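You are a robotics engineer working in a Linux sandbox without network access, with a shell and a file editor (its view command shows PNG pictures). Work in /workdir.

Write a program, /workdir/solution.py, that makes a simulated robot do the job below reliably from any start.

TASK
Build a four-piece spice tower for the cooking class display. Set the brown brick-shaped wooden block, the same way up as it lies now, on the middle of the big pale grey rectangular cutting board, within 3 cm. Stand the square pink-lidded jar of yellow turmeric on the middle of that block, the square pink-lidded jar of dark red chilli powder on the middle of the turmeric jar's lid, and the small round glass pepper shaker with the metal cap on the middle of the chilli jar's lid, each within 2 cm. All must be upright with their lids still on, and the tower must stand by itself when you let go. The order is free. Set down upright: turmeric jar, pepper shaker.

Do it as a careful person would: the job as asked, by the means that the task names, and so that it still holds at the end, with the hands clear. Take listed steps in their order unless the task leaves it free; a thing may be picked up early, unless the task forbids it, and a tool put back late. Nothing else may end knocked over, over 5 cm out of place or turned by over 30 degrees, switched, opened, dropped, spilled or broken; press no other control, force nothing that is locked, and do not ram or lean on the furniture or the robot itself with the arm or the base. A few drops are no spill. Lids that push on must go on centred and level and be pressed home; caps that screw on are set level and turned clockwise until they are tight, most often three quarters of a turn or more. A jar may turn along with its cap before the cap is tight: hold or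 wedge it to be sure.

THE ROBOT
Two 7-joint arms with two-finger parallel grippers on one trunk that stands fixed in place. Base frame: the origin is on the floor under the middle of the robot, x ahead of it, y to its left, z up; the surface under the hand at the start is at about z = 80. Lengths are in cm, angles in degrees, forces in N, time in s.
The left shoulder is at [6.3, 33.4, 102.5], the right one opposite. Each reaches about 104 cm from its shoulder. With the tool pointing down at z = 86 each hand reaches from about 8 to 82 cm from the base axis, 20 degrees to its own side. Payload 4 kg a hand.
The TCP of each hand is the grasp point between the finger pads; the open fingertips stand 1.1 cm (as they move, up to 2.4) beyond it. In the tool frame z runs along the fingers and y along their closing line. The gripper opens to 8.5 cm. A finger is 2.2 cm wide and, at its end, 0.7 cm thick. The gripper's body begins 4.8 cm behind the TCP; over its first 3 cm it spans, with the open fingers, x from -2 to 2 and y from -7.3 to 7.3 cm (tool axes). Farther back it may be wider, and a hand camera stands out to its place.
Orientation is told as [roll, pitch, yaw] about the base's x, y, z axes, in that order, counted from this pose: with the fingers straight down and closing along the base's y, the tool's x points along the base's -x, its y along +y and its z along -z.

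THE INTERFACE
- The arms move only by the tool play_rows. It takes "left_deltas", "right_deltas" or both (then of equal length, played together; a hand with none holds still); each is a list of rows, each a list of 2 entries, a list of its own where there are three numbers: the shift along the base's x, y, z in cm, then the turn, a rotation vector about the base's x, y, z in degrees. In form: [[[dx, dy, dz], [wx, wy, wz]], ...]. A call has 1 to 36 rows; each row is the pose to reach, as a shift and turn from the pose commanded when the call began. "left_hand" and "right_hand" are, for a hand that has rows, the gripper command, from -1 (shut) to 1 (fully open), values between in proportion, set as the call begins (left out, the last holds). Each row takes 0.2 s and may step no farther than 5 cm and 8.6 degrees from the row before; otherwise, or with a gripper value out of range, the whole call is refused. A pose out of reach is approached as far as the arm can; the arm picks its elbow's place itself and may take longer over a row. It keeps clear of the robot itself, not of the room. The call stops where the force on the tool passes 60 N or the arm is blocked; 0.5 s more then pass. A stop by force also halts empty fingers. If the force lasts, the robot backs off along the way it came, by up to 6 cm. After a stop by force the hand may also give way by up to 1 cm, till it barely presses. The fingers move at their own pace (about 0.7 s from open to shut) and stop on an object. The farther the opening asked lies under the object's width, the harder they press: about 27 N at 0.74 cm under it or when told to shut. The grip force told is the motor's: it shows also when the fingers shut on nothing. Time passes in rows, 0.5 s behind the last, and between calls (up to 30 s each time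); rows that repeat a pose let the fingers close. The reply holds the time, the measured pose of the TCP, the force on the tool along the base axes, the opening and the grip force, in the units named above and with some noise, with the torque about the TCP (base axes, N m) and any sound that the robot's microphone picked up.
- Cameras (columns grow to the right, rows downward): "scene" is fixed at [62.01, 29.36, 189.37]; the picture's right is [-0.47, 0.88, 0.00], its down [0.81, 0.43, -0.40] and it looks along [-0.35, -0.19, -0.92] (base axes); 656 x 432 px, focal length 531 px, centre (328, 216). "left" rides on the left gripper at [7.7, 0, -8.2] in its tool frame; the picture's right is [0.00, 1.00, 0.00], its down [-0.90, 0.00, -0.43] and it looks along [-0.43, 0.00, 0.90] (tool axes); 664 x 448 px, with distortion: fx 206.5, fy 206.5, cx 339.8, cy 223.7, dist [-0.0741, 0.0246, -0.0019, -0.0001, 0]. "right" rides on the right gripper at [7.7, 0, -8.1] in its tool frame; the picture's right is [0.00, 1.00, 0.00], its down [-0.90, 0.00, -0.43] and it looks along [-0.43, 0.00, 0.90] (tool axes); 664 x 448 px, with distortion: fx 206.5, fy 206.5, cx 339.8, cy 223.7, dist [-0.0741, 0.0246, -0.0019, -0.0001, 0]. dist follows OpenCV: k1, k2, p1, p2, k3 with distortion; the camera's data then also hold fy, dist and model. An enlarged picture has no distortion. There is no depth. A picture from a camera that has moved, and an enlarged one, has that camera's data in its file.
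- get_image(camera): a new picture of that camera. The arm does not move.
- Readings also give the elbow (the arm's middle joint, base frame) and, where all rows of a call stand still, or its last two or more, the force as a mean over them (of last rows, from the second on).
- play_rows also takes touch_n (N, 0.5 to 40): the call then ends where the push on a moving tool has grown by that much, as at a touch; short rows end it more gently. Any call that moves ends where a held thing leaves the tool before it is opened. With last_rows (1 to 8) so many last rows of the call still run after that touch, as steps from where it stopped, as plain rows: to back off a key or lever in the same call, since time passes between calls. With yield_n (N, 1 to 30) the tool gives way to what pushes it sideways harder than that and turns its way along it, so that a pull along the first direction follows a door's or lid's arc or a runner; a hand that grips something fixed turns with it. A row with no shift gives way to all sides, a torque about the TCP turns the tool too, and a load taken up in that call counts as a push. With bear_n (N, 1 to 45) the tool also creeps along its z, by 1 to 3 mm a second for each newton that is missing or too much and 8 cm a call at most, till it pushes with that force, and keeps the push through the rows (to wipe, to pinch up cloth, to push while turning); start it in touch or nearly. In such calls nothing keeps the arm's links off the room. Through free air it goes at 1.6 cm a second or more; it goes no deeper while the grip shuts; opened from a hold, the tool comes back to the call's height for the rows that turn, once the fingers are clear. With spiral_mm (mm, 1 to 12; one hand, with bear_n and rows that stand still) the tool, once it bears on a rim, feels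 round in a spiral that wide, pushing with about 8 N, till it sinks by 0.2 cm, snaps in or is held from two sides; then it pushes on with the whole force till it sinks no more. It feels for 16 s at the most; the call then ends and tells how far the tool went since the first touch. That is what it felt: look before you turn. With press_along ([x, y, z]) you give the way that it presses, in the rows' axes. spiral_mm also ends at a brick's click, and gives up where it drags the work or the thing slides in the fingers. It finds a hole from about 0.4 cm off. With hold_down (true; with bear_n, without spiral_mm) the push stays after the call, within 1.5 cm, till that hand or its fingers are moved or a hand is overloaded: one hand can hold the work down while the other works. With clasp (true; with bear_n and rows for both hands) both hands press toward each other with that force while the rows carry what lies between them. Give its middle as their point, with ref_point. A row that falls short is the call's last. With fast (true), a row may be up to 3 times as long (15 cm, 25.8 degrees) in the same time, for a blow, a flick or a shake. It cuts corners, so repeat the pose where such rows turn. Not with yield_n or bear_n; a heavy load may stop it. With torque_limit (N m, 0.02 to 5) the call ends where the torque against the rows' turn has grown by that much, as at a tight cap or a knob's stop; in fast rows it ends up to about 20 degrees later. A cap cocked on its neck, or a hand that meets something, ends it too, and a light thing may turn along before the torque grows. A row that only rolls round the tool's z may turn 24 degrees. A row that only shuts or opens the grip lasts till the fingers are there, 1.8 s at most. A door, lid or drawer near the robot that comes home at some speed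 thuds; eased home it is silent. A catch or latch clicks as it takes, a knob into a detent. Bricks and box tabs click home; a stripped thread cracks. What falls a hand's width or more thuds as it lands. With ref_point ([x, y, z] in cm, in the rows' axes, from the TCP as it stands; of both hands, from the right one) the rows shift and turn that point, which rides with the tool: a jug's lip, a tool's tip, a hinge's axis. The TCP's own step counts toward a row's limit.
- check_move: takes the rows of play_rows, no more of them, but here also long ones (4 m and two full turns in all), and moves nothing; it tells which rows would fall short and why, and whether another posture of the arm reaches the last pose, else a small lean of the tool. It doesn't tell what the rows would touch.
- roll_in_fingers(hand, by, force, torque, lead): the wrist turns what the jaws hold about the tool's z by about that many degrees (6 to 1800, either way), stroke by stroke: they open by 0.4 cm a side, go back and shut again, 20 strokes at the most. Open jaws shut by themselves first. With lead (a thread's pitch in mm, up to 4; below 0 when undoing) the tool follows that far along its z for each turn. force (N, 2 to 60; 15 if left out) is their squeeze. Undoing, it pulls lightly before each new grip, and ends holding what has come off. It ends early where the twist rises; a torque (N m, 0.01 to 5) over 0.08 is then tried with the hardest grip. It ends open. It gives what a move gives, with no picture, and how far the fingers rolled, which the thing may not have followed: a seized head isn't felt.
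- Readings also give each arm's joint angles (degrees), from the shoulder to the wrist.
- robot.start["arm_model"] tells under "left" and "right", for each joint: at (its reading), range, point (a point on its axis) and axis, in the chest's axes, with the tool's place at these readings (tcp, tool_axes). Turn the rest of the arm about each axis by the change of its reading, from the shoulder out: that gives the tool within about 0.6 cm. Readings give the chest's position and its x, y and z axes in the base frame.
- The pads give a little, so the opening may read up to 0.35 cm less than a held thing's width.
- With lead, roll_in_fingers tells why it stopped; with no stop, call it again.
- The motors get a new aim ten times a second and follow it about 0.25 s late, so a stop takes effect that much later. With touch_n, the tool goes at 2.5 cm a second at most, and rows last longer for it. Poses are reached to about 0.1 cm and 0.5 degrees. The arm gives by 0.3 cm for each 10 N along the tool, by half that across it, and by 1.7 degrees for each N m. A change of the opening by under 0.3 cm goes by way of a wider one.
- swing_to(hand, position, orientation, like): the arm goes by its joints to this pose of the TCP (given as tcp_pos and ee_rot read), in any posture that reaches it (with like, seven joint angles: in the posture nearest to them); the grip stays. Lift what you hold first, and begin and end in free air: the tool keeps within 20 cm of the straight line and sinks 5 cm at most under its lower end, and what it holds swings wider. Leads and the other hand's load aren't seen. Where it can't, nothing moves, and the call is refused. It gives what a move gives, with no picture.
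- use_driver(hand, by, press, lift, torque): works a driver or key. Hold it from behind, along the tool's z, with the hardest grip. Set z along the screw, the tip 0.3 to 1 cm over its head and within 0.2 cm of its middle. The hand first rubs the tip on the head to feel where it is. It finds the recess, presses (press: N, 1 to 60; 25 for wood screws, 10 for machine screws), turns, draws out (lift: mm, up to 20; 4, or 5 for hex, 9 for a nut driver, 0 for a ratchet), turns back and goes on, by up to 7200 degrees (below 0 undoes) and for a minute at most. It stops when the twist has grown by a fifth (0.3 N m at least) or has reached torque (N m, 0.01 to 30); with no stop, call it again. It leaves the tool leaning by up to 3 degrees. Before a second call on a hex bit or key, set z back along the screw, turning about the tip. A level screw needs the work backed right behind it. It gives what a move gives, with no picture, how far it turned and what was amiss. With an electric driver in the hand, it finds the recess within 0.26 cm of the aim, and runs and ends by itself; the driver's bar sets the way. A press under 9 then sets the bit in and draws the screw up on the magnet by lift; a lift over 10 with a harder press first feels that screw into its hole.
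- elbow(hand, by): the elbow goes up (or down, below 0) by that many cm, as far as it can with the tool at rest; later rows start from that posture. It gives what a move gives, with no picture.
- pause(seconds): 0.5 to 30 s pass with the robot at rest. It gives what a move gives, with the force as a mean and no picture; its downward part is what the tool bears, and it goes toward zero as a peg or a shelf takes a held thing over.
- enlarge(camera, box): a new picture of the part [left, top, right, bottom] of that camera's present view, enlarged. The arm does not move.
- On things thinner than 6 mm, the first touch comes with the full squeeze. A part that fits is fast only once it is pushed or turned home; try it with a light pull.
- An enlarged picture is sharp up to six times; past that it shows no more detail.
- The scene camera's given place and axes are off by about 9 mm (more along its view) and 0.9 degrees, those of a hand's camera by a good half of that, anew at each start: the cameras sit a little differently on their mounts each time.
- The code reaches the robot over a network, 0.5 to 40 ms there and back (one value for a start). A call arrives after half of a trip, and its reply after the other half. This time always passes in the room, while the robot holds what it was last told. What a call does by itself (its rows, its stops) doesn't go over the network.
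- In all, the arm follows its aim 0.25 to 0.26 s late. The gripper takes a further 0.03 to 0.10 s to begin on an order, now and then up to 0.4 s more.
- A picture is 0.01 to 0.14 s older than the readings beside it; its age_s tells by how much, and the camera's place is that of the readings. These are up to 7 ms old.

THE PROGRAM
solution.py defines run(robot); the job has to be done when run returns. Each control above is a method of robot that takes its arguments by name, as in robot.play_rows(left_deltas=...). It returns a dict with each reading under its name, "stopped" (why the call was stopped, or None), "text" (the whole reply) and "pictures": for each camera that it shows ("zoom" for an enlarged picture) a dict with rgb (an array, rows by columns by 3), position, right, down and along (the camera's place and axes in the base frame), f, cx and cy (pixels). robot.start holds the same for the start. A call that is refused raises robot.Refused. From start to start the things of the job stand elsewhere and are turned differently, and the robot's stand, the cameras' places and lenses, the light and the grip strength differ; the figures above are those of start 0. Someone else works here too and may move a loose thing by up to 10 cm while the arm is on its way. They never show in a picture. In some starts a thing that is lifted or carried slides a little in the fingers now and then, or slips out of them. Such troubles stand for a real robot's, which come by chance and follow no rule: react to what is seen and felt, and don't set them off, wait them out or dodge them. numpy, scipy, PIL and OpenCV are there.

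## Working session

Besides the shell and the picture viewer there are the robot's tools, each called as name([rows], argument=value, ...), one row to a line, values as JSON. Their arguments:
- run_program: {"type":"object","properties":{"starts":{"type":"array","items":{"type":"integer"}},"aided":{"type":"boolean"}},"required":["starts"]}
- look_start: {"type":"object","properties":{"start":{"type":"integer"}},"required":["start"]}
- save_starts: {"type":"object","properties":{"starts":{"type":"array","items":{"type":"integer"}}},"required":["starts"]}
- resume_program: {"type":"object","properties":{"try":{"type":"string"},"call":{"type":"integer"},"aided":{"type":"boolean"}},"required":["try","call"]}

Start 0 reads:
clock: 0.0
left_tcp_pos: [36.74, 8.09, 114.73]
left_ee_rot: [0.0, 0.0, 0.0]
left_wrist_force: [0.7, 0.3, 0.3]
left_moment: [-0.01, -0.01, 0.01]
left_width: 8.52
left_grasp_force: 0.1
left_joint angles: [39.6, 11.2, 1.0, 75.3, -0.2, 93.5, 141.4]
left_elbow: [12.51, 28.35, 143.87]
right_tcp_pos: [40.98, -20.86, 108.97]
right_ee_rot: [0.0, 0.0, 0.0]
right_wrist_force: [0.3, 0.1, -0.3]
right_moment: [-0.01, 0.0, -0.03]
right_width: 8.53
right_grasp_force: 0.1
right_joint angles: [-21.6, 13.3, -51.2, 88.5, 10.4, 83.1, 149.9]
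right_elbow: [14.12, -37.23, 143.53]
chest position: [0.01, -0.0, 102.49]
chest axes: [[1.0, 0.0004, 0.0], [-0.0004, 1.0, 0.0], [0.0, 0.0, 1.0]]
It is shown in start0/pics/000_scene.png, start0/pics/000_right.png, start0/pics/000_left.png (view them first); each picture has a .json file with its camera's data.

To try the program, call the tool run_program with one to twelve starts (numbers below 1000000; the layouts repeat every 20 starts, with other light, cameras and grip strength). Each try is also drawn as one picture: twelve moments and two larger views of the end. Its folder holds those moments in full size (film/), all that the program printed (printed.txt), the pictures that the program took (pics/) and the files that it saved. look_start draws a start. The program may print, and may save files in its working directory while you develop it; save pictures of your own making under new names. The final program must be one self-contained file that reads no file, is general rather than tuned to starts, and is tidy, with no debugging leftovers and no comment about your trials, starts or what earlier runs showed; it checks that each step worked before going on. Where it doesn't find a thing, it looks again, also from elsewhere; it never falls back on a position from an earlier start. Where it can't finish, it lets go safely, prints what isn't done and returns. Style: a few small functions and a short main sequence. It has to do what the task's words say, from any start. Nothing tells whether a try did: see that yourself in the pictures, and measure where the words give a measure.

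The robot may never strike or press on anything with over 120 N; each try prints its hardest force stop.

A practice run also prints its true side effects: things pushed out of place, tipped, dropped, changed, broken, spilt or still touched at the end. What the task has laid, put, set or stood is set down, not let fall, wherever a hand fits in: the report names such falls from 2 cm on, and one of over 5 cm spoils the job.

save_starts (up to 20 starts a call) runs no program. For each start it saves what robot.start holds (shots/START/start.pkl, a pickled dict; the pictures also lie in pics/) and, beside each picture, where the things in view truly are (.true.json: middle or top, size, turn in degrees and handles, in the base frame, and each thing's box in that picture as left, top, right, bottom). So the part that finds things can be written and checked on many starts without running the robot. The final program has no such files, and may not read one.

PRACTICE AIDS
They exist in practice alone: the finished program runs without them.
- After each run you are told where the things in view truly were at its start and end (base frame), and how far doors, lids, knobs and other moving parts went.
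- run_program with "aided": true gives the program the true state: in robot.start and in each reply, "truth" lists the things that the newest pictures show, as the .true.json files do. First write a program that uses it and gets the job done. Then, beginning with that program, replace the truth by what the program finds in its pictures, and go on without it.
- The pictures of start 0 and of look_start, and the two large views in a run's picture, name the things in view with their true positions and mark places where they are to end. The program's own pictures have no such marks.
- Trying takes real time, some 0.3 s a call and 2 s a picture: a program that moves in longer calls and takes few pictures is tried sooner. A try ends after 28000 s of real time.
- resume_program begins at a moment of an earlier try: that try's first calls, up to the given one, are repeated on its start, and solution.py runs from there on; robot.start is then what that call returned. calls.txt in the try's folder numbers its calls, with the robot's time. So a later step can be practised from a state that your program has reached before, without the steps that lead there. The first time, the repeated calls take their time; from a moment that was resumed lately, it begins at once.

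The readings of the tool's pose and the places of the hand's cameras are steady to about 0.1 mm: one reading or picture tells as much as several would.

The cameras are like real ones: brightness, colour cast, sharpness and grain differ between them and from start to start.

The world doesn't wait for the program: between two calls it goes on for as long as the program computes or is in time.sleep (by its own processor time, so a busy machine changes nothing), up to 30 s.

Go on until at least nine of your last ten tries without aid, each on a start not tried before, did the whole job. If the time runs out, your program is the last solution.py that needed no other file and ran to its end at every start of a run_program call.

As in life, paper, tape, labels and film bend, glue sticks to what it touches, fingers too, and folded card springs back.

```bash
cd /workdir; ls -laR . | head -50; cat start0/pics/*.json; nproc; free -g; python3 -c "import cv2, scipy, numpy; print(cv2.__version__, scipy.__version__, numpy.__version__)"; pip list 2>/dev/null
```

```text
.:
total 16
drwxr-xr-x  4 agent agent 4096 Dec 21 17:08 .
drwxr-xr-x 22 root  root  4096 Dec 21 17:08 ..
drwxr-xr-x  2 agent agent 4096 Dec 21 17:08 pics
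drwxr-xr-x  3 agent agent 4096 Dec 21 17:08 start0

./pics:
total 8
drwxr-xr-x 2 agent agent 4096 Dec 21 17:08 .
drwxr-xr-x 4 agent agent 4096 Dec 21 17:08 ..

./start0:
total 12
drwxr-xr-x 3 agent agent 4096 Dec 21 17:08 .
drwxr-xr-x 4 agent agent 4096 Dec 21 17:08 ..
drwxr-xr-x 2 agent agent 4096 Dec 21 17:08 pics

./start0/pics:
total 1168
drwxr-xr-x 2 agent agent   4096 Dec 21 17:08 .
drwxr-xr-x 3 agent agent   4096 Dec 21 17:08 ..
-rw-r--r-- 1 agent agent    267 Jan  1  1970 000_left.json
-rw-r--r-- 1 agent agent 386877 Jan  1  1970 000_left.png
-rw-r--r-- 1 agent agent    274 Jan  1  1970 000_right.json
-rw-r--r-- 1 agent agent 381010 Jan  1  1970 000_right.png
-rw-r--r-- 1 agent agent    194 Jan  1  1970 000_scene.json
-rw-r--r-- 1 agent agent 400351 Jan  1  1970 000_scene.png
{"position": [29.0, 8.15, 122.88], "right": [-0.001, 1.0, 0.0], "down": [0.9025, 0.0008, 0.4308], "along": [0.4308, 0.0004, -0.9025], "f": 206.5, "cx": 339.8, "cy": 223.7, "fy": 206.5, "dist": [-0.0741, 0.0246, -0.0019, -0.0001, 0], "model": "radial", "age_s": 0.044}{"position": [33.37, -20.89, 116.95], "right": [-0.0007, 1.0, 0.0004], "down": [0.9022, 0.0004, 0.4312], "along": [0.4312, 0.0006, -0.9022], "f": 206.5, "cx": 339.8, "cy": 223.7, "fy": 206.5, "dist": [-0.0741, 0.0246, -0.0019, -0.0001, 0], "model": "radial", "age_s": 0.046}{"position": [62.01, 29.36, 189.37], "right": [-0.4713, 0.882, 0.0], "down": [0.8084, 0.432, -0.3998], "along": [-0.3526, -0.1884, -0.9166], "f": 531.0, "cx": 328.0, "cy": 216.0, "age_s": 0.071}2
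               total        used        free      shared  buff/cache   available
Mem:               3           0           3           0           0           3
Swap:              0           0           0
4.12.0 1.16.1 2.3.5
```

View /workdir/start0/pics/000_scene.png

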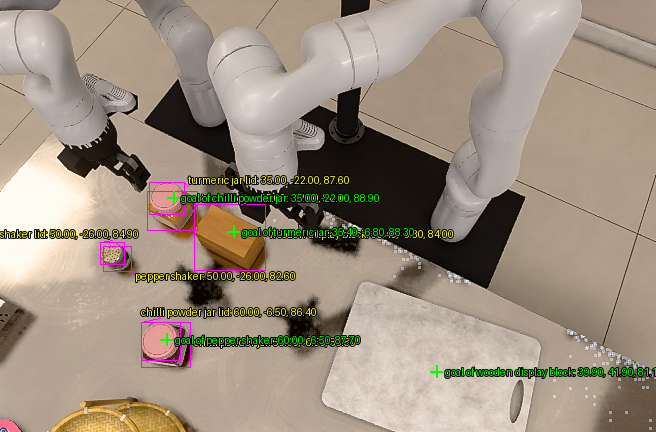

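View /workdir/start0/pics/000_right.png

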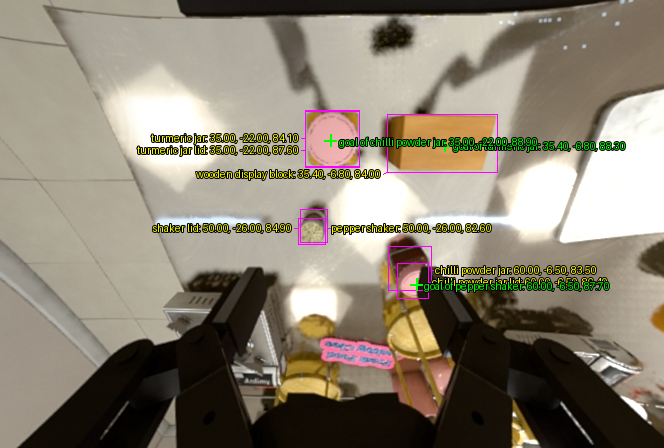

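View /workdir/start0/pics/000_left.png

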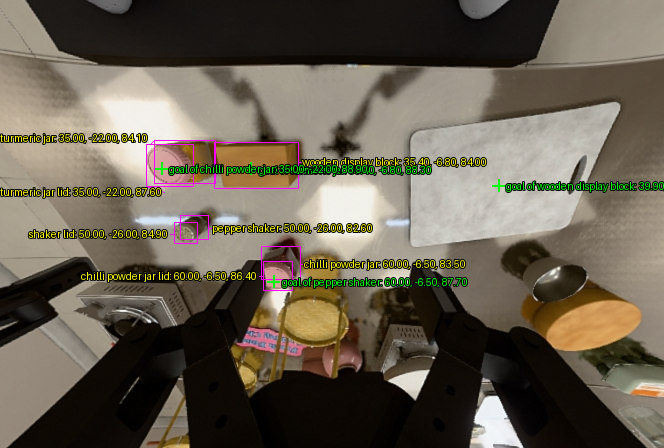

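save_starts(starts=[0,1,2,3,4,5,6,7,8,9,10,11,12,13,14,15,16,17,18,19])

```text
shots/0: start.pkl, pics/000_scene.true.json, pics/000_right.true.json, pics/000_left.true.json
shots/1: start.pkl, pics/000_scene.true.json, pics/000_right.true.json, pics/000_left.true.json
shots/2: start.pkl, pics/000_scene.true.json, pics/000_right.true.json, pics/000_left.true.json
shots/3: start.pkl, pics/000_scene.true.json, pics/000_right.true.json, pics/000_left.true.json
shots/4: start.pkl, pics/000_scene.true.json, pics/000_right.true.json, pics/000_left.true.json
shots/5: start.pkl, pics/000_scene.true.json, pics/000_right.true.json, pics/000_left.true.json
shots/6: start.pkl, pics/000_scene.true.json, pics/000_right.true.json, pics/000_left.true.json
shots/7: start.pkl, pics/000_scene.true.json, pics/000_right.true.json, pics/000_left.true.json
shots/8: start.pkl, pics/000_scene.true.json, pics/000_right.true.json, pics/000_left.true.json
shots/9: start.pkl, pics/000_scene.true.json, pics/000_right.true.json, pics/000_left.true.json
shots/10: start.pkl, pics/000_scene.true.json, pics/000_right.true.json, pics/000_left.true.json
shots/11: start.pkl, pics/000_scene.true.json, pics/000_right.true.json, pics/000_left.true.json
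shots/12: start.pkl, pics/000_scene.true.json, pics/000_right.true.json, pics/000_left.true.json
shots/13: start.pkl, pics/000_scene.true.json, pics/000_right.true.json, pics/000_left.true.json
shots/14: start.pkl, pics/000_scene.true.json, pics/000_right.true.json, pics/000_left.true.json
shots/15: start.pkl, pics/000_scene.true.json, pics/000_right.true.json, pics/000_left.true.json
shots/16: start.pkl, pics/000_scene.true.json, pics/000_right.true.json, pics/000_left.true.json
shots/17: start.pkl, pics/000_scene.true.json, pics/000_right.true.json, pics/000_left.true.json
shots/18: start.pkl, pics/000_scene.true.json, pics/000_right.true.json, pics/000_left.true.json
shots/19: start.pkl, pics/000_scene.true.json, pics/000_right.true.json, pics/000_left.true.json
```

```bash
cd /workdir; ls -R shots/0; cat shots/0/pics/000_scene.true.json; echo; cat shots/0/pics/000_left.true.json; echo; python3 -c "
import pickle
d=pickle.load(open('shots/0/start.pkl','rb'))
for k,v in d.items():
    if k=='pictures':
        for c,p in v.items(): print(c,{a:(b if a!='rgb' else b.shape) for a,b in p.items()})
    else: print(k,':',v)
"
```

```text
shots/0:
pics
start.pkl

shots/0/pics:
000_left.json
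000_left.png
000_left.true.json
000_right.json
000_right.png
000_right.true.json
000_scene.json
000_scene.png
000_scene.true.json
{"time_s": 0.0, "things": [{"name": "wooden display block", "centre": [35.4, -6.8, 84.0], "size": [12.0, 7.0, 8.0], "yaw": 90.0, "tilt": 0, "foot_top_z": [80.0, 88.0], "box": [194, 204, 265, 270]}, {"name": "board", "top": [39.9, 41.9, 81.1], "size": [35.0, 23.4], "yaw": 98.0}, {"name": "turmeric jar", "centre": [35.0, -22.0, 84.1], "size": [7.3, 7.3, 8.3], "yaw": 90.0, "tilt": 0, "foot_top_z": [80.0, 88.3], "box": [147, 191, 197, 230]}, {"name": "chilli powder jar", "centre": [60.0, -6.5, 83.5], "size": [7.3, 7.3, 7.1], "yaw": 110.0, "tilt": 0, "foot_top_z": [80.0, 87.1], "box": [141, 322, 190, 367]}, {"name": "turmeric jar lid", "centre": [35.0, -22.0, 87.6], "size": [6.8, 6.8, 2.0], "yaw": 90.0, "tilt": 0, "foot_top_z": [86.6, 88.6], "box": [149, 182, 184, 214]}, {"name": "pepper shaker", "centre": [50.0, -26.0, 82.6], "size": [4.8, 4.8, 5.2], "yaw": 90.0, "tilt": 0, "foot_top_z": [80.0, 85.2], "box": [103, 246, 131, 271]}, {"name": "chilli powder jar lid", "centre": [60.0, -6.5, 86.4], "size": [6.8, 6.8, 2.0], "yaw": 110.0, "tilt": 0, "foot_top_z": [85.4, 87.4], "box": [141, 322, 180, 360]}, {"name": "shaker lid", "centre": [50.0, -26.0, 84.9], "size": [4.5, 4.5, 1.2], "yaw": 90.0, "tilt": 0, "foot_top_z": [84.3, 85.5], "box": [100, 242, 124, 264]}]}
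{"time_s": 0.0, "things": [{"name": "wooden display block", "centre": [35.4, -6.8, 84.0], "size": [12.0, 7.0, 8.0], "yaw": 90.0, "tilt": 0, "foot_top_z": [80.0, 88.0], "box": [214, 142, 298, 188]}, {"name": "board", "top": [39.9, 41.9, 81.1], "size": [35.0, 23.4], "yaw": 98.0}, {"name": "turmeric jar", "centre": [35.0, -22.0, 84.1], "size": [7.3, 7.3, 8.3], "yaw": 90.0, "tilt": 0, "foot_top_z": [80.0, 88.3], "box": [154, 140, 215, 183]}, {"name": "chilli powder jar", "centre": [60.0, -6.5, 83.5], "size": [7.3, 7.3, 7.1], "yaw": 110.0, "tilt": 0, "foot_top_z": [80.0, 87.1], "box": [261, 246, 300, 279]}, {"name": "turmeric jar lid", "centre": [35.0, -22.0, 87.6], "size": [6.8, 6.8, 2.0], "yaw": 90.0, "tilt": 0, "foot_top_z": [86.6, 88.6], "box": [146, 144, 193, 186]}, {"name": "pepper shaker", "centre": [50.0, -26.0, 82.6], "size": [4.8, 4.8, 5.2], "yaw": 90.0, "tilt": 0, "foot_top_z": [80.0, 85.2], "box": [180, 215, 208, 239]}, {"name": "chilli powder jar lid", "centre": [60.0, -6.5, 86.4], "size": [6.8, 6.8, 2.0], "yaw": 110.0, "tilt": 0, "foot_top_z": [85.4, 87.4], "box": [263, 261, 292, 290]}, {"name": "shaker lid", "centre": [50.0, -26.0, 84.9], "size": [4.5, 4.5, 1.2], "yaw": 90.0, "tilt": 0, "foot_top_z": [84.3, 85.5], "box": [174, 222, 197, 243]}]}
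stopped : None
text : clock: 0.0
left_tcp_pos: [36.74, 8.09, 114.73]
left_ee_rot: [0.0, 0.0, 0.0]
left_wrist_force: [0.7, 0.3, 0.3]
left_moment: [-0.01, -0.01, 0.01]
left_width: 8.52
left_grasp_force: 0.1
left_joint angles: [39.6, 11.2, 1.0, 75.3, -0.2, 93.5, 141.4]
left_elbow: [12.51, 28.35, 143.87]
right_tcp_pos: [40.98, -20.86, 108.97]
right_ee_rot: [0.0, 0.0, 0.0]
right_wrist_force: [0.3, 0.1, -0.3]
right_moment: [-0.01, 0.0, -0.03]
right_width: 8.53
right_grasp_force: 0.1
right_joint angles: [-21.6, 13.3, -51.2, 88.5, 10.4, 83.1, 149.9]
right_elbow: [14.12, -37.23, 143.53]
chest position: [0.01, -0.0, 102.49]
chest axes: [[1.0, 0.0004, 0.0], [-0.0004, 1.0, 0.0], [0.0, 0.0, 1.0]]
clock : 0.0
left_tcp_pos : [36.74, 8.09, 114.73]
left_ee_rot : [0.0, 0.0, 0.0]
left_wrist_force : [0.7, 0.3, 0.3]
left_moment : [-0.01, -0.01, 0.01]
left_width : 8.52
left_grasp_force : 0.1
left_joint angles : [39.6, 11.2, 1.0, 75.3, -0.2, 93.5, 141.4]
left_elbow : [12.51, 28.35, 143.87]
right_tcp_pos : [40.98, -20.86, 108.97]
right_ee_rot : [0.0, 0.0, 0.0]
right_wrist_force : [0.3, 0.1, -0.3]
right_moment : [-0.01, 0.0, -0.03]
right_width : 8.53
right_grasp_force : 0.1
right_joint angles : [-21.6, 13.3, -51.2, 88.5, 10.4, 83.1, 149.9]
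right_elbow : [14.12, -37.23, 143.53]
chest position : [0.01, -0.0, 102.49]
chest axes : [[1.0, 0.0004, 0.0], [-0.0004, 1.0, 0.0], [0.0, 0.0, 1.0]]
scene {'position': array([ 62.01,  29.36, 189.37]), 'right': array([-0.4713,  0.882 ,  0.    ]), 'down': array([ 0.8084,  0.432 , -0.3998]), 'along': array([-0.3526, -0.1884, -0.9166]), 'f': 531.0, 'cx': 328.0, 'cy': 216.0, 'age_s': 0.071, 'rgb': (432, 656, 3)}
right {'position': array([ 33.37, -20.89, 116.95]), 'right': array([-7.e-04,  1.e+00,  4.e-04]), 'down': array([9.022e-01, 4.000e-04, 4.312e-01]), 'along': array([ 4.312e-01,  6.000e-04, -9.022e-01]), 'f': 206.5, 'cx': 339.8, 'cy': 223.7, 'fy': 206.5, 'dist': array([-0.0741,  0.0246, -0.0019, -0.0001,  0.    ]), 'model': 'radial', 'age_s': 0.046, 'rgb': (448, 664, 3)}
left {'position': array([ 29.  ,   8.15, 122.88]), 'right': array([-0.001,  1.   ,  0.   ]), 'down': array([9.025e-01, 8.000e-04, 4.308e-01]), 'along': array([ 4.308e-01,  4.000e-04, -9.025e-01]), 'f': 206.5, 'cx': 339.8, 'cy': 223.7, 'fy': 206.5, 'dist': array([-0.0741,  0.0246, -0.0019, -0.0001,  0.    ]), 'model': 'radial', 'age_s': 0.044, 'rgb': (448, 664, 3)}
arm_model : {'left': {'at': [39.64, 11.2, 1.05, 75.3, -0.2, 93.5, 141.36], 'range': [[-175.0, 175.0], [-126.0, 126.0], [-175.0, 175.0], [2.0, 145.0], [-175.0, 175.0], [-117.0, 117.0], [-175.0, 175.0]], 'point': [[6.0, 33.0, -12.84], [6.34, 33.41, 0.0], [9.9, 31.3, 20.64], [12.64, 28.19, 41.27], [28.5, 14.71, 42.54], [36.75, 8.1, 43.19], [36.74, 8.08, 26.44]], 'axis': [[0.0, 0.0, -1.0], [0.6379, 0.7701, 0.0], [0.1496, -0.1239, 0.981], [0.624, 0.7814, 0.0035], [0.7798, -0.623, 0.061], [0.6242, 0.7813, 0.0], [0.0, 0.0, -1.0]], 'slides': [False, False, False, False, False, False, False], 'tcp': [36.74, 8.08, 12.24], 'tool_axes': [[-1.0, -0.0004, 0.0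], [-0.0004, 1.0, 0.0], [0.0, 0.0, -1.0]]}, 'right': {'at': [-21.62, 13.33, -51.25, 88.53, 10.43, 83.11, 149.9], 'range': [[-175.0, 175.0], [-126.0, 126.0], [-175.0, 175.0], [2.0, 145.0], [-175.0, 175.0], [-117.0, 117.0], [-175.0, 175.0]], 'point': [[6.0, -33.0, -12.84], [5.8, -33.5, 0.0], [10.08, -35.88, 20.47], [14.28, -37.12, 41.06], [31.88, -26.18, 38.68], [40.97, -20.89, 37.42], [40.97, -20.87, 20.67]], 'axis': [[0.0, 0.0, 1.0], [0.3685, 0.9296, 0.0], [-0.2143, 0.085, -0.9731], [-0.4748, 0.8615, 0.1798], [-0.8588, -0.4982, 0.1194], [-0.5018, 0.865, 0.0001], [-0.0006, -0.0004, 1.0]], 'slides': [False, False, False, False, False, False, False], 'tcp': [40.98, -20.86, 6.47], 'tool_axes': [[-1.0, -0.0004, -0.0006], [-0.0004, 1.0, 0.0004], [0.0006, 0.0004, -1.0]]}}
```

```bash
cd /workdir; mkdir -p dev; cat > dev/tab.py <<'E'
import json,pickle,sys,numpy as np,cv2
for s in range(20):
    T={}
    for c in ['scene','left','right']:
        for t in json.load(open(f'shots/{s}/pics/000_{c}.true.json'))['things']:
            T.setdefault(t['name'],t)
    d=pickle.load(open(f'shots/{s}/start.pkl','rb'))
    print('---',s,d['left_tcp_pos'],d['left_ee_rot'],d['right_tcp_pos'],d['right_ee_rot'],d['chest position'],d['pictures']['scene']['position'],d['pictures']['scene']['f'],d['pictures']['scene']['rgb'].shape,d['pictures']['left']['f'],d['pictures']['left']['rgb'].shape)
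    for n,t in sorted(T.items()):
        if 'lid' in n: continue
        print('   ',n,t.get('centre',t.get('top')),t['size'],t['yaw'],t.get('tilt'),t.get('foot_top_z'))
for c in ['scene','left','right']:
  for h in range(4):
    ims=[pickle.load(open(f'shots/{s}/start.pkl','rb'))['pictures'][c]['rgb'] for s in range(h*6,min(20,h*6+6))]
    ims=[cv2.resize(i,(656,432)) for i in ims]
    ims=[cv2.putText(i.copy(),str(h*6+k),(5,25),0,1,(255,0,0),2) for k,i in enumerate(ims)]
    while len(ims)<6: ims.append(ims[0]*0)
    cv2.imwrite(f'dev/m_{c}{h}.png',np.vstack([np.hstack(ims[:3]),np.hstack(ims[3:])])[...,::-1])
E
python3 dev/tab.py
```

```text
--- 0 [36.74, 8.09, 114.73] [0.0, 0.0, 0.0] [40.98, -20.86, 108.97] [0.0, 0.0, 0.0] [0.01, -0.0, 102.49] [ 62.01  29.36 189.37] 531.0 (432, 656, 3) 206.5 (448, 664, 3)
    board [39.9, 41.9, 81.1] [35.0, 23.4] 98.0 None None
    chilli powder jar [60.0, -6.5, 83.5] [7.3, 7.3, 7.1] 110.0 0 [80.0, 87.1]
    pepper shaker [50.0, -26.0, 82.6] [4.8, 4.8, 5.2] 90.0 0 [80.0, 85.2]
    turmeric jar [35.0, -22.0, 84.1] [7.3, 7.3, 8.3] 90.0 0 [80.0, 88.3]
    wooden display block [35.4, -6.8, 84.0] [12.0, 7.0, 8.0] 90.0 0 [80.0, 88.0]
--- 1 [36.84, 7.65, 113.45] [0.0, 0.0, 0.0] [41.37, -35.32, 114.05] [0.0, -0.1, 0.0] [0.0, -0.0, 102.46] [ 60.2   11.38 223.35] 593.5 (432, 656, 3) 206.5 (448, 664, 3)
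    board [38.5, 28.2, 81.1] [35.0, 23.4] -115.0 None None
    chilli powder jar [60.0, -6.5, 83.5] [7.3, 7.3, 7.1] 110.0 0 [80.0, 87.1]
    pepper shaker [50.0, -26.0, 82.6] [4.8, 4.8, 5.2] 90.0 0 [80.0, 85.2]
    plastic board [38.5, 28.2, 80.5] [38.0, 26.0, 1.1] -115.0 0 [80.0, 81.1]
    turmeric jar [35.0, -22.0, 84.1] [7.3, 7.3, 8.3] 90.0 0 [80.0, 88.3]
    wooden display block [24.8, -21.2, 84.0] [12.0, 7.0, 8.0] 90.0 0 [80.0, 88.0]
--- 2 [37.13, 6.07, 113.43] [0.0, 0.0, 0.1] [38.08, -25.76, 113.04] [0.0, 0.0, 0.0] [-0.02, -0.0, 102.47] [ 62.39 -10.72 190.26] 402.4 (432, 656, 3) 206.5 (448, 664, 3)
    board [37.7, 40.8, 81.1] [35.0, 23.4] 98.0 None None
    chilli powder jar [65.0, -11.5, 83.5] [7.3, 7.3, 7.1] 110.0 0 [80.0, 87.1]
    pepper shaker [55.0, -31.0, 82.6] [4.8, 4.8, 5.2] 90.0 0 [80.0, 85.2]
    turmeric jar [40.0, -27.0, 84.1] [7.3, 7.3, 8.3] 90.0 0 [80.0, 88.3]
    wooden display block [27.1, -6.7, 84.0] [12.0, 7.0, 8.0] 90.0 0 [80.0, 88.0]
--- 3 [54.16, 4.57, 109.22] [0.0, 0.0, 0.0] [40.74, -35.97, 113.42] [0.0, -0.1, 0.1] [0.0, -0.03, 102.47] [ 51.52 -29.35 180.93] 404.6 (432, 656, 3) 206.5 (448, 664, 3)
    bamboo tray stand [84.8, -4.4, 92.3] [22.6, 22.6, 24.6] 130.0 0 [80.0, 104.5]
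    board [38.9, 21.8, 81.1] [35.0, 23.4] -175.0 None None
    chilli powder jar [65.0, -11.5, 83.5] [7.3, 7.3, 7.1] 110.0 0 [80.0, 87.1]
    pepper shaker [55.0, -31.0, 82.6] [4.8, 4.8, 5.2] 90.0 0 [80.0, 85.2]
    plastic board [38.9, 21.8, 80.5] [38.0, 26.0, 1.1] -175.0 0 [80.0, 81.1]
    turmeric jar [40.0, -27.0, 84.1] [7.3, 7.3, 8.3] 90.0 0 [80.0, 88.3]
    wooden display block [28.2, -13.1, 84.0] [12.0, 7.0, 8.0] 90.0 0 [80.0, 88.0]
--- 4 [45.11, 8.86, 111.35] [0.0, 0.0, 0.0] [39.96, -22.78, 116.05] [0.0, 0.0, 0.0] [-0.02, -0.01, 102.48] [ 37.57  10.76 201.1 ] 349.6 (432, 656, 3) 206.5 (448, 664, 3)
    bamboo tray stand [79.8, 0.6, 92.3] [22.6, 22.6, 24.6] 130.0 0 [80.0, 104.5]
    board [33.4, 52.8, 81.1] [35.0, 23.4] 112.0 None None
    chilli powder jar [60.0, -6.5, 83.5] [7.3, 7.3, 7.1] 110.0 0 [80.0, 87.1]
    pepper shaker [50.0, -26.0, 82.6] [4.8, 4.8, 5.2] 90.0 0 [80.0, 85.2]
    turmeric jar [35.0, -22.0, 84.1] [7.3, 7.3, 8.3] 90.0 0 [80.0, 88.3]
    wooden display block [49.2, -15.2, 84.0] [12.0, 7.0, 8.0] 90.0 0 [80.0, 88.0]
--- 5 [42.85, 16.65, 110.95] [0.0, 0.0, 0.0] [40.3, -22.16, 113.2] [0.0, 0.0, 0.0] [0.02, 0.0, 102.48] [ 37.78  24.11 190.89] 404.7 (432, 656, 3) 206.5 (448, 664, 3)
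    board [49.6, 33.7, 81.1] [35.0, 23.4] 150.0 None None
    chilli powder jar [70.0, -6.5, 83.5] [7.3, 7.3, 7.1] 110.0 0 [80.0, 87.1]
    pepper shaker [60.0, -26.0, 82.6] [4.8, 4.8, 5.2] 90.0 0 [80.0, 85.2]
    plastic board [49.6, 33.7, 80.5] [38.0, 26.0, 1.1] 150.0 0 [80.0, 81.1]
    turmeric jar [45.0, -22.0, 84.1] [7.3, 7.3, 8.3] 90.0 0 [80.0, 88.3]
    wooden display block [58.0, -3.0, 84.0] [12.0, 7.0, 8.0] 90.0 0 [80.0, 88.0]
--- 6 [44.14, 12.9, 110.98] [0.0, 0.0, 0.0] [44.76, -30.87, 110.67] [0.0, -0.1, 0.0] [-0.02, 0.0, 102.48] [ 63.59  22.47 189.78] 490.3 (432, 656, 3) 206.5 (448, 664, 3)
    board [36.0, 37.1, 81.1] [35.0, 23.4] -82.0 None None
    chilli powder jar [65.0, -1.5, 83.5] [7.3, 7.3, 7.1] 110.0 0 [80.0, 87.1]
    pepper shaker [55.0, -21.0, 82.6] [4.8, 4.8, 5.2] 90.0 0 [80.0, 85.2]
    plastic board [36.0, 37.1, 80.5] [38.0, 26.0, 1.1] -82.0 0 [80.0, 81.1]
    turmeric jar [40.0, -17.0, 84.1] [7.3, 7.3, 8.3] 90.0 0 [80.0, 88.3]
    wooden display block [31.6, -19.2, 84.0] [12.0, 7.0, 8.0] 90.0 0 [80.0, 88.0]
--- 7 [43.35, 15.34, 110.38] [0.0, 0.0, 0.0] [46.01, -28.93, 108.36] [0.0, 0.0, 0.0] [-0.01, 0.01, 102.48] [ 46.7   29.89 194.8 ] 469.8 (432, 656, 3) 206.5 (448, 664, 3)
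    bamboo tray stand [79.8, 0.6, 92.3] [22.6, 22.6, 24.6] 130.0 0 [80.0, 104.5]
    board [38.2, 46.1, 81.1] [35.0, 23.4] -81.0 None None
    chilli powder jar [60.0, -6.5, 83.5] [7.3, 7.3, 7.1] 110.0 0 [80.0, 87.1]
    pepper shaker [50.0, -26.0, 82.6] [4.8, 4.8, 5.2] 90.0 0 [80.0, 85.2]
    plastic board [38.2, 46.1, 80.5] [38.0, 26.0, 1.1] -81.0 0 [80.0, 81.1]
    turmeric jar [35.0, -22.0, 84.1] [7.3, 7.3, 8.3] 90.0 0 [80.0, 88.3]
    wooden display block [24.1, -7.0, 84.0] [12.0, 7.0, 8.0] 90.0 0 [80.0, 88.0]
--- 8 [44.94, 9.71, 110.07] [0.0, 0.0, 0.0] [38.15, -25.75, 116.16] [0.0, -0.1, 0.0] [-0.01, 0.01, 102.49] [ 49.34  14.12 187.72] 455.2 (432, 656, 3) 206.5 (448, 664, 3)
    board [49.7, 22.8, 81.1] [35.0, 23.4] 153.0 None None
    chilli powder jar [70.0, -11.5, 83.5] [7.3, 7.3, 7.1] 110.0 0 [80.0, 87.1]
    pepper shaker [60.0, -31.0, 82.6] [4.8, 4.8, 5.2] 90.0 0 [80.0, 85.2]
    plastic board [49.7, 22.8, 80.5] [38.0, 26.0, 1.1] 153.0 0 [80.0, 81.1]
    turmeric jar [45.0, -27.0, 84.1] [7.3, 7.3, 8.3] 90.0 0 [80.0, 88.3]
    wooden display block [50.2, -6.8, 84.0] [12.0, 7.0, 8.0] 90.0 0 [80.0, 88.0]
--- 9 [37.14, 6.17, 113.81] [0.0, 0.0, 0.0] [41.93, -34.6, 111.38] [0.0, -0.1, 0.0] [-0.01, 0.01, 102.5] [ 50.57   8.18 194.48] 475.3 (432, 656, 3) 206.5 (448, 664, 3)
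    board [34.2, 37.4, 81.1] [35.0, 23.4] 93.0 None None
    chilli powder jar [65.0, -6.5, 83.5] [7.3, 7.3, 7.1] 110.0 0 [80.0, 87.1]
    pepper shaker [55.0, -26.0, 82.6] [4.8, 4.8, 5.2] 90.0 0 [80.0, 85.2]
    turmeric jar [40.0, -22.0, 84.1] [7.3, 7.3, 8.3] 90.0 0 [80.0, 88.3]
    wooden display block [31.1, -21.2, 84.0] [12.0, 7.0, 8.0] 90.0 0 [80.0, 88.0]
--- 10 [43.09, 16.05, 111.78] [-0.1, -0.1, 0.1] [34.26, -15.56, 116.53] [0.0, 0.0, 0.0] [-0.01, -0.01, 102.49] [ 65.73  38.07 181.03] 497.5 (432, 656, 3) 206.5 (448, 664, 3)
    board [44.2, 33.5, 81.1] [35.0, 23.4] 12.0 None None
    chilli powder jar [65.0, -1.5, 83.5] [7.3, 7.3, 7.1] 110.0 0 [80.0, 87.1]
    pepper shaker [55.0, -21.0, 82.6] [4.8, 4.8, 5.2] 90.0 0 [80.0, 85.2]
    plastic board [44.2, 33.5, 80.5] [38.0, 26.0, 1.1] 12.0 0 [80.0, 81.1]
    turmeric jar [40.0, -17.0, 84.1] [7.3, 7.3, 8.3] 90.0 0 [80.0, 88.3]
    wooden display block [51.3, 5.9, 84.0] [12.0, 7.0, 8.0] 90.0 0 [80.0, 88.0]
--- 11 [45.76, 4.6, 115.98] [0.0, 0.0, 0.0] [38.94, -24.49, 114.56] [0.0, 0.0, 0.0] [0.01, -0.01, 102.46] [ 51.05  -0.96 222.38] 593.5 (432, 656, 3) 206.5 (448, 664, 3)
    board [43.2, 27.4, 81.1] [35.0, 23.4] -28.0 None None
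    chilli powder jar [65.0, -6.5, 83.5] [7.3, 7.3, 7.1] 110.0 0 [80.0, 87.1]
    pepper shaker [55.0, -26.0, 82.6] [4.8, 4.8, 5.2] 90.0 0 [80.0, 85.2]
    plastic board [43.2, 27.4, 80.5] [38.0, 26.0, 1.1] -28.0 0 [80.0, 81.1]
    turmeric jar [40.0, -22.0, 84.1] [7.3, 7.3, 8.3] 90.0 0 [80.0, 88.3]
    wooden display block [29.1, -16.5, 84.0] [12.0, 7.0, 8.0] 90.0 0 [80.0, 88.0]
--- 12 [42.14, 18.4, 113.76] [0.0, 0.0, 0.1] [41.36, -20.11, 114.79] [0.1, -0.1, 0.0] [-0.0, -0.02, 102.48] [ 41.06  18.64 190.03] 527.6 (432, 656, 3) 206.5 (448, 664, 3)
    board [39.7, 35.4, 81.1] [35.0, 23.4] -118.0 None None
    chilli powder jar [60.0, -1.5, 83.5] [7.3, 7.3, 7.1] 110.0 0 [80.0, 87.1]
    pepper shaker [50.0, -21.0, 82.6] [4.8, 4.8, 5.2] 90.0 0 [80.0, 85.2]
    plastic board [39.7, 35.4, 80.5] [38.0, 26.0, 1.1] -118.0 0 [80.0, 81.1]
    turmeric jar [35.0, -17.0, 84.1] [7.3, 7.3, 8.3] 90.0 0 [80.0, 88.3]
    wooden display block [26.6, 4.6, 84.0] [12.0, 7.0, 8.0] 90.0 0 [80.0, 88.0]
--- 13 [42.71, 17.03, 108.97] [0.1, -0.1, 0.0] [41.05, -20.73, 116.34] [0.1, -0.1, 0.0] [-0.02, 0.01, 102.49] [ 30.32  17.39 192.26] 392.9 (432, 656, 3) 206.5 (448, 664, 3)
    board [44.7, 39.9, 81.1] [35.0, 23.4] 88.0 None None
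    chilli powder jar [65.0, -6.5, 83.5] [7.3, 7.3, 7.1] 110.0 0 [80.0, 87.1]
    pepper shaker [55.0, -26.0, 82.6] [4.8, 4.8, 5.2] 90.0 0 [80.0, 85.2]
    plastic board [44.7, 39.9, 80.5] [38.0, 26.0, 1.1] 88.0 0 [80.0, 81.1]
    turmeric jar [40.0, -22.0, 84.1] [7.3, 7.3, 8.3] 90.0 0 [80.0, 88.3]
    wooden display block [34.0, 6.4, 84.0] [12.0, 7.0, 8.0] 90.0 0 [80.0, 88.0]
--- 14 [45.28, 7.97, 108.5] [0.0, 0.0, 0.0] [39.8, -23.06, 117.85] [0.1, -0.1, 0.0] [0.02, 0.01, 102.48] [ 67.91  16.89 185.49] 531.2 (432, 656, 3) 206.5 (448, 664, 3)
    bamboo tray stand [84.8, 0.6, 92.3] [22.6, 22.6, 24.6] 130.0 0 [80.0, 104.5]
    board [47.7, 34.1, 81.1] [35.0, 23.4] 95.0 None None
    chilli powder jar [65.0, -6.5, 83.5] [7.3, 7.3, 7.1] 110.0 0 [80.0, 87.1]
    pepper shaker [55.0, -26.0, 82.6] [4.8, 4.8, 5.2] 90.0 0 [80.0, 85.2]
    plastic board [47.7, 34.1, 80.5] [38.0, 26.0, 1.1] 95.0 0 [80.0, 81.1]
    turmeric jar [40.0, -22.0, 84.1] [7.3, 7.3, 8.3] 90.0 0 [80.0, 88.3]
    wooden display block [48.3, -6.6, 84.0] [12.0, 7.0, 8.0] 90.0 0 [80.0, 88.0]
--- 15 [45.5, 6.66, 114.02] [0.0, 0.0, 0.0] [42.73, -33.59, 112.4] [0.0, -0.1, 0.0] [-0.0, 0.0, 102.47] [ 52.22 -12.03 187.  ] 450.6 (432, 656, 3) 206.5 (448, 664, 3)
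    board [55.8, 35.4, 81.1] [35.0, 23.4] 15.0 None None
    chilli powder jar [65.0, -6.5, 83.5] [7.3, 7.3, 7.1] 110.0 0 [80.0, 87.1]
    pepper shaker [55.0, -26.0, 82.6] [4.8, 4.8, 5.2] 90.0 0 [80.0, 85.2]
    turmeric jar [40.0, -22.0, 84.1] [7.3, 7.3, 8.3] 90.0 0 [80.0, 88.3]
    wooden display block [28.8, -9.3, 84.0] [12.0, 7.0, 8.0] 90.0 0 [80.0, 88.0]
--- 16 [44.98, 9.48, 108.37] [0.0, 0.0, 0.1] [44.69, -36.86, 107.44] [0.0, -0.1, 0.1] [-0.01, -0.0, 102.48] [ 39.42  18.75 189.35] 382.2 (432, 656, 3) 206.5 (448, 664, 3)
    bamboo tray stand [84.8, 0.6, 92.3] [22.6, 22.6, 24.6] 130.0 0 [80.0, 104.5]
    board [47.9, 29.7, 81.1] [35.0, 23.4] 84.0 None None
    chilli powder jar [65.0, -6.5, 83.5] [7.3, 7.3, 7.1] 110.0 0 [80.0, 87.1]
    pepper shaker [55.0, -26.0, 82.6] [4.8, 4.8, 5.2] 90.0 0 [80.0, 85.2]
    plastic board [47.9, 29.7, 80.5] [38.0, 26.0, 1.1] 84.0 0 [80.0, 81.1]
    turmeric jar [40.0, -22.0, 84.1] [7.3, 7.3, 8.3] 90.0 0 [80.0, 88.3]
    wooden display block [26.6, -13.8, 84.0] [12.0, 7.0, 8.0] 90.0 0 [80.0, 88.0]
--- 17 [54.03, 5.71, 107.7] [0.0, 0.0, 0.0] [39.9, -36.91, 113.66] [0.0, -0.1, 0.0] [0.01, -0.02, 102.48] [ 51.92  14.41 190.91] 564.7 (432, 656, 3) 206.5 (448, 664, 3)
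    bamboo tray stand [84.8, -4.4, 92.3] [22.6, 22.6, 24.6] 130.0 0 [80.0, 104.5]
    board [45.4, 24.7, 81.1] [35.0, 23.4] 61.0 None None
    chilli powder jar [65.0, -11.5, 83.5] [7.3, 7.3, 7.1] 110.0 0 [80.0, 87.1]
    pepper shaker [55.0, -31.0, 82.6] [4.8, 4.8, 5.2] 90.0 0 [80.0, 85.2]
    plastic board [45.4, 24.7, 80.5] [38.0, 26.0, 1.1] 61.0 0 [80.0, 81.1]
    turmeric jar [40.0, -27.0, 84.1] [7.3, 7.3, 8.3] 90.0 0 [80.0, 88.3]
    wooden display block [41.5, -9.1, 84.0] [12.0, 7.0, 8.0] 90.0 0 [80.0, 88.0]
--- 18 [44.8, 10.36, 111.07] [0.0, 0.0, 0.0] [43.42, -32.7, 110.14] [0.0, 0.0, 0.0] [-0.0, 0.01, 102.46] [ 59.51   5.96 189.05] 527.3 (432, 656, 3) 206.5 (448, 664, 3)
    board [49.9, 31.9, 81.1] [35.0, 23.4] 75.0 None None
    chilli powder jar [65.0, -6.5, 83.5] [7.3, 7.3, 7.1] 110.0 0 [80.0, 87.1]
    pepper shaker [55.0, -26.0, 82.6] [4.8, 4.8, 5.2] 90.0 0 [80.0, 85.2]
    plastic board [49.9, 31.9, 80.5] [38.0, 26.0, 1.1] 75.0 0 [80.0, 81.1]
    turmeric jar [40.0, -22.0, 84.1] [7.3, 7.3, 8.3] 90.0 0 [80.0, 88.3]
    wooden display block [47.8, -6.0, 84.0] [12.0, 7.0, 8.0] 90.0 0 [80.0, 88.0]
--- 19 [43.84, 13.86, 113.56] [0.0, 0.0, 0.0] [41.48, -19.85, 110.22] [0.0, 0.0, 0.0] [-0.0, 0.02, 102.49] [ 56.74  17.73 196.25] 571.4 (432, 656, 3) 206.5 (448, 664, 3)
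    board [41.7, 46.1, 81.1] [35.0, 23.4] -106.0 None None
    chilli powder jar [65.0, -6.5, 83.5] [7.3, 7.3, 7.1] 110.0 0 [80.0, 87.1]
    pepper shaker [55.0, -26.0, 82.6] [4.8, 4.8, 5.2] 90.0 0 [80.0, 85.2]
    turmeric jar [40.0, -22.0, 84.1] [7.3, 7.3, 8.3] 90.0 0 [80.0, 88.3]
    wooden display block [47.8, 5.9, 84.0] [12.0, 7.0, 8.0] 90.0 0 [80.0, 88.0]
```

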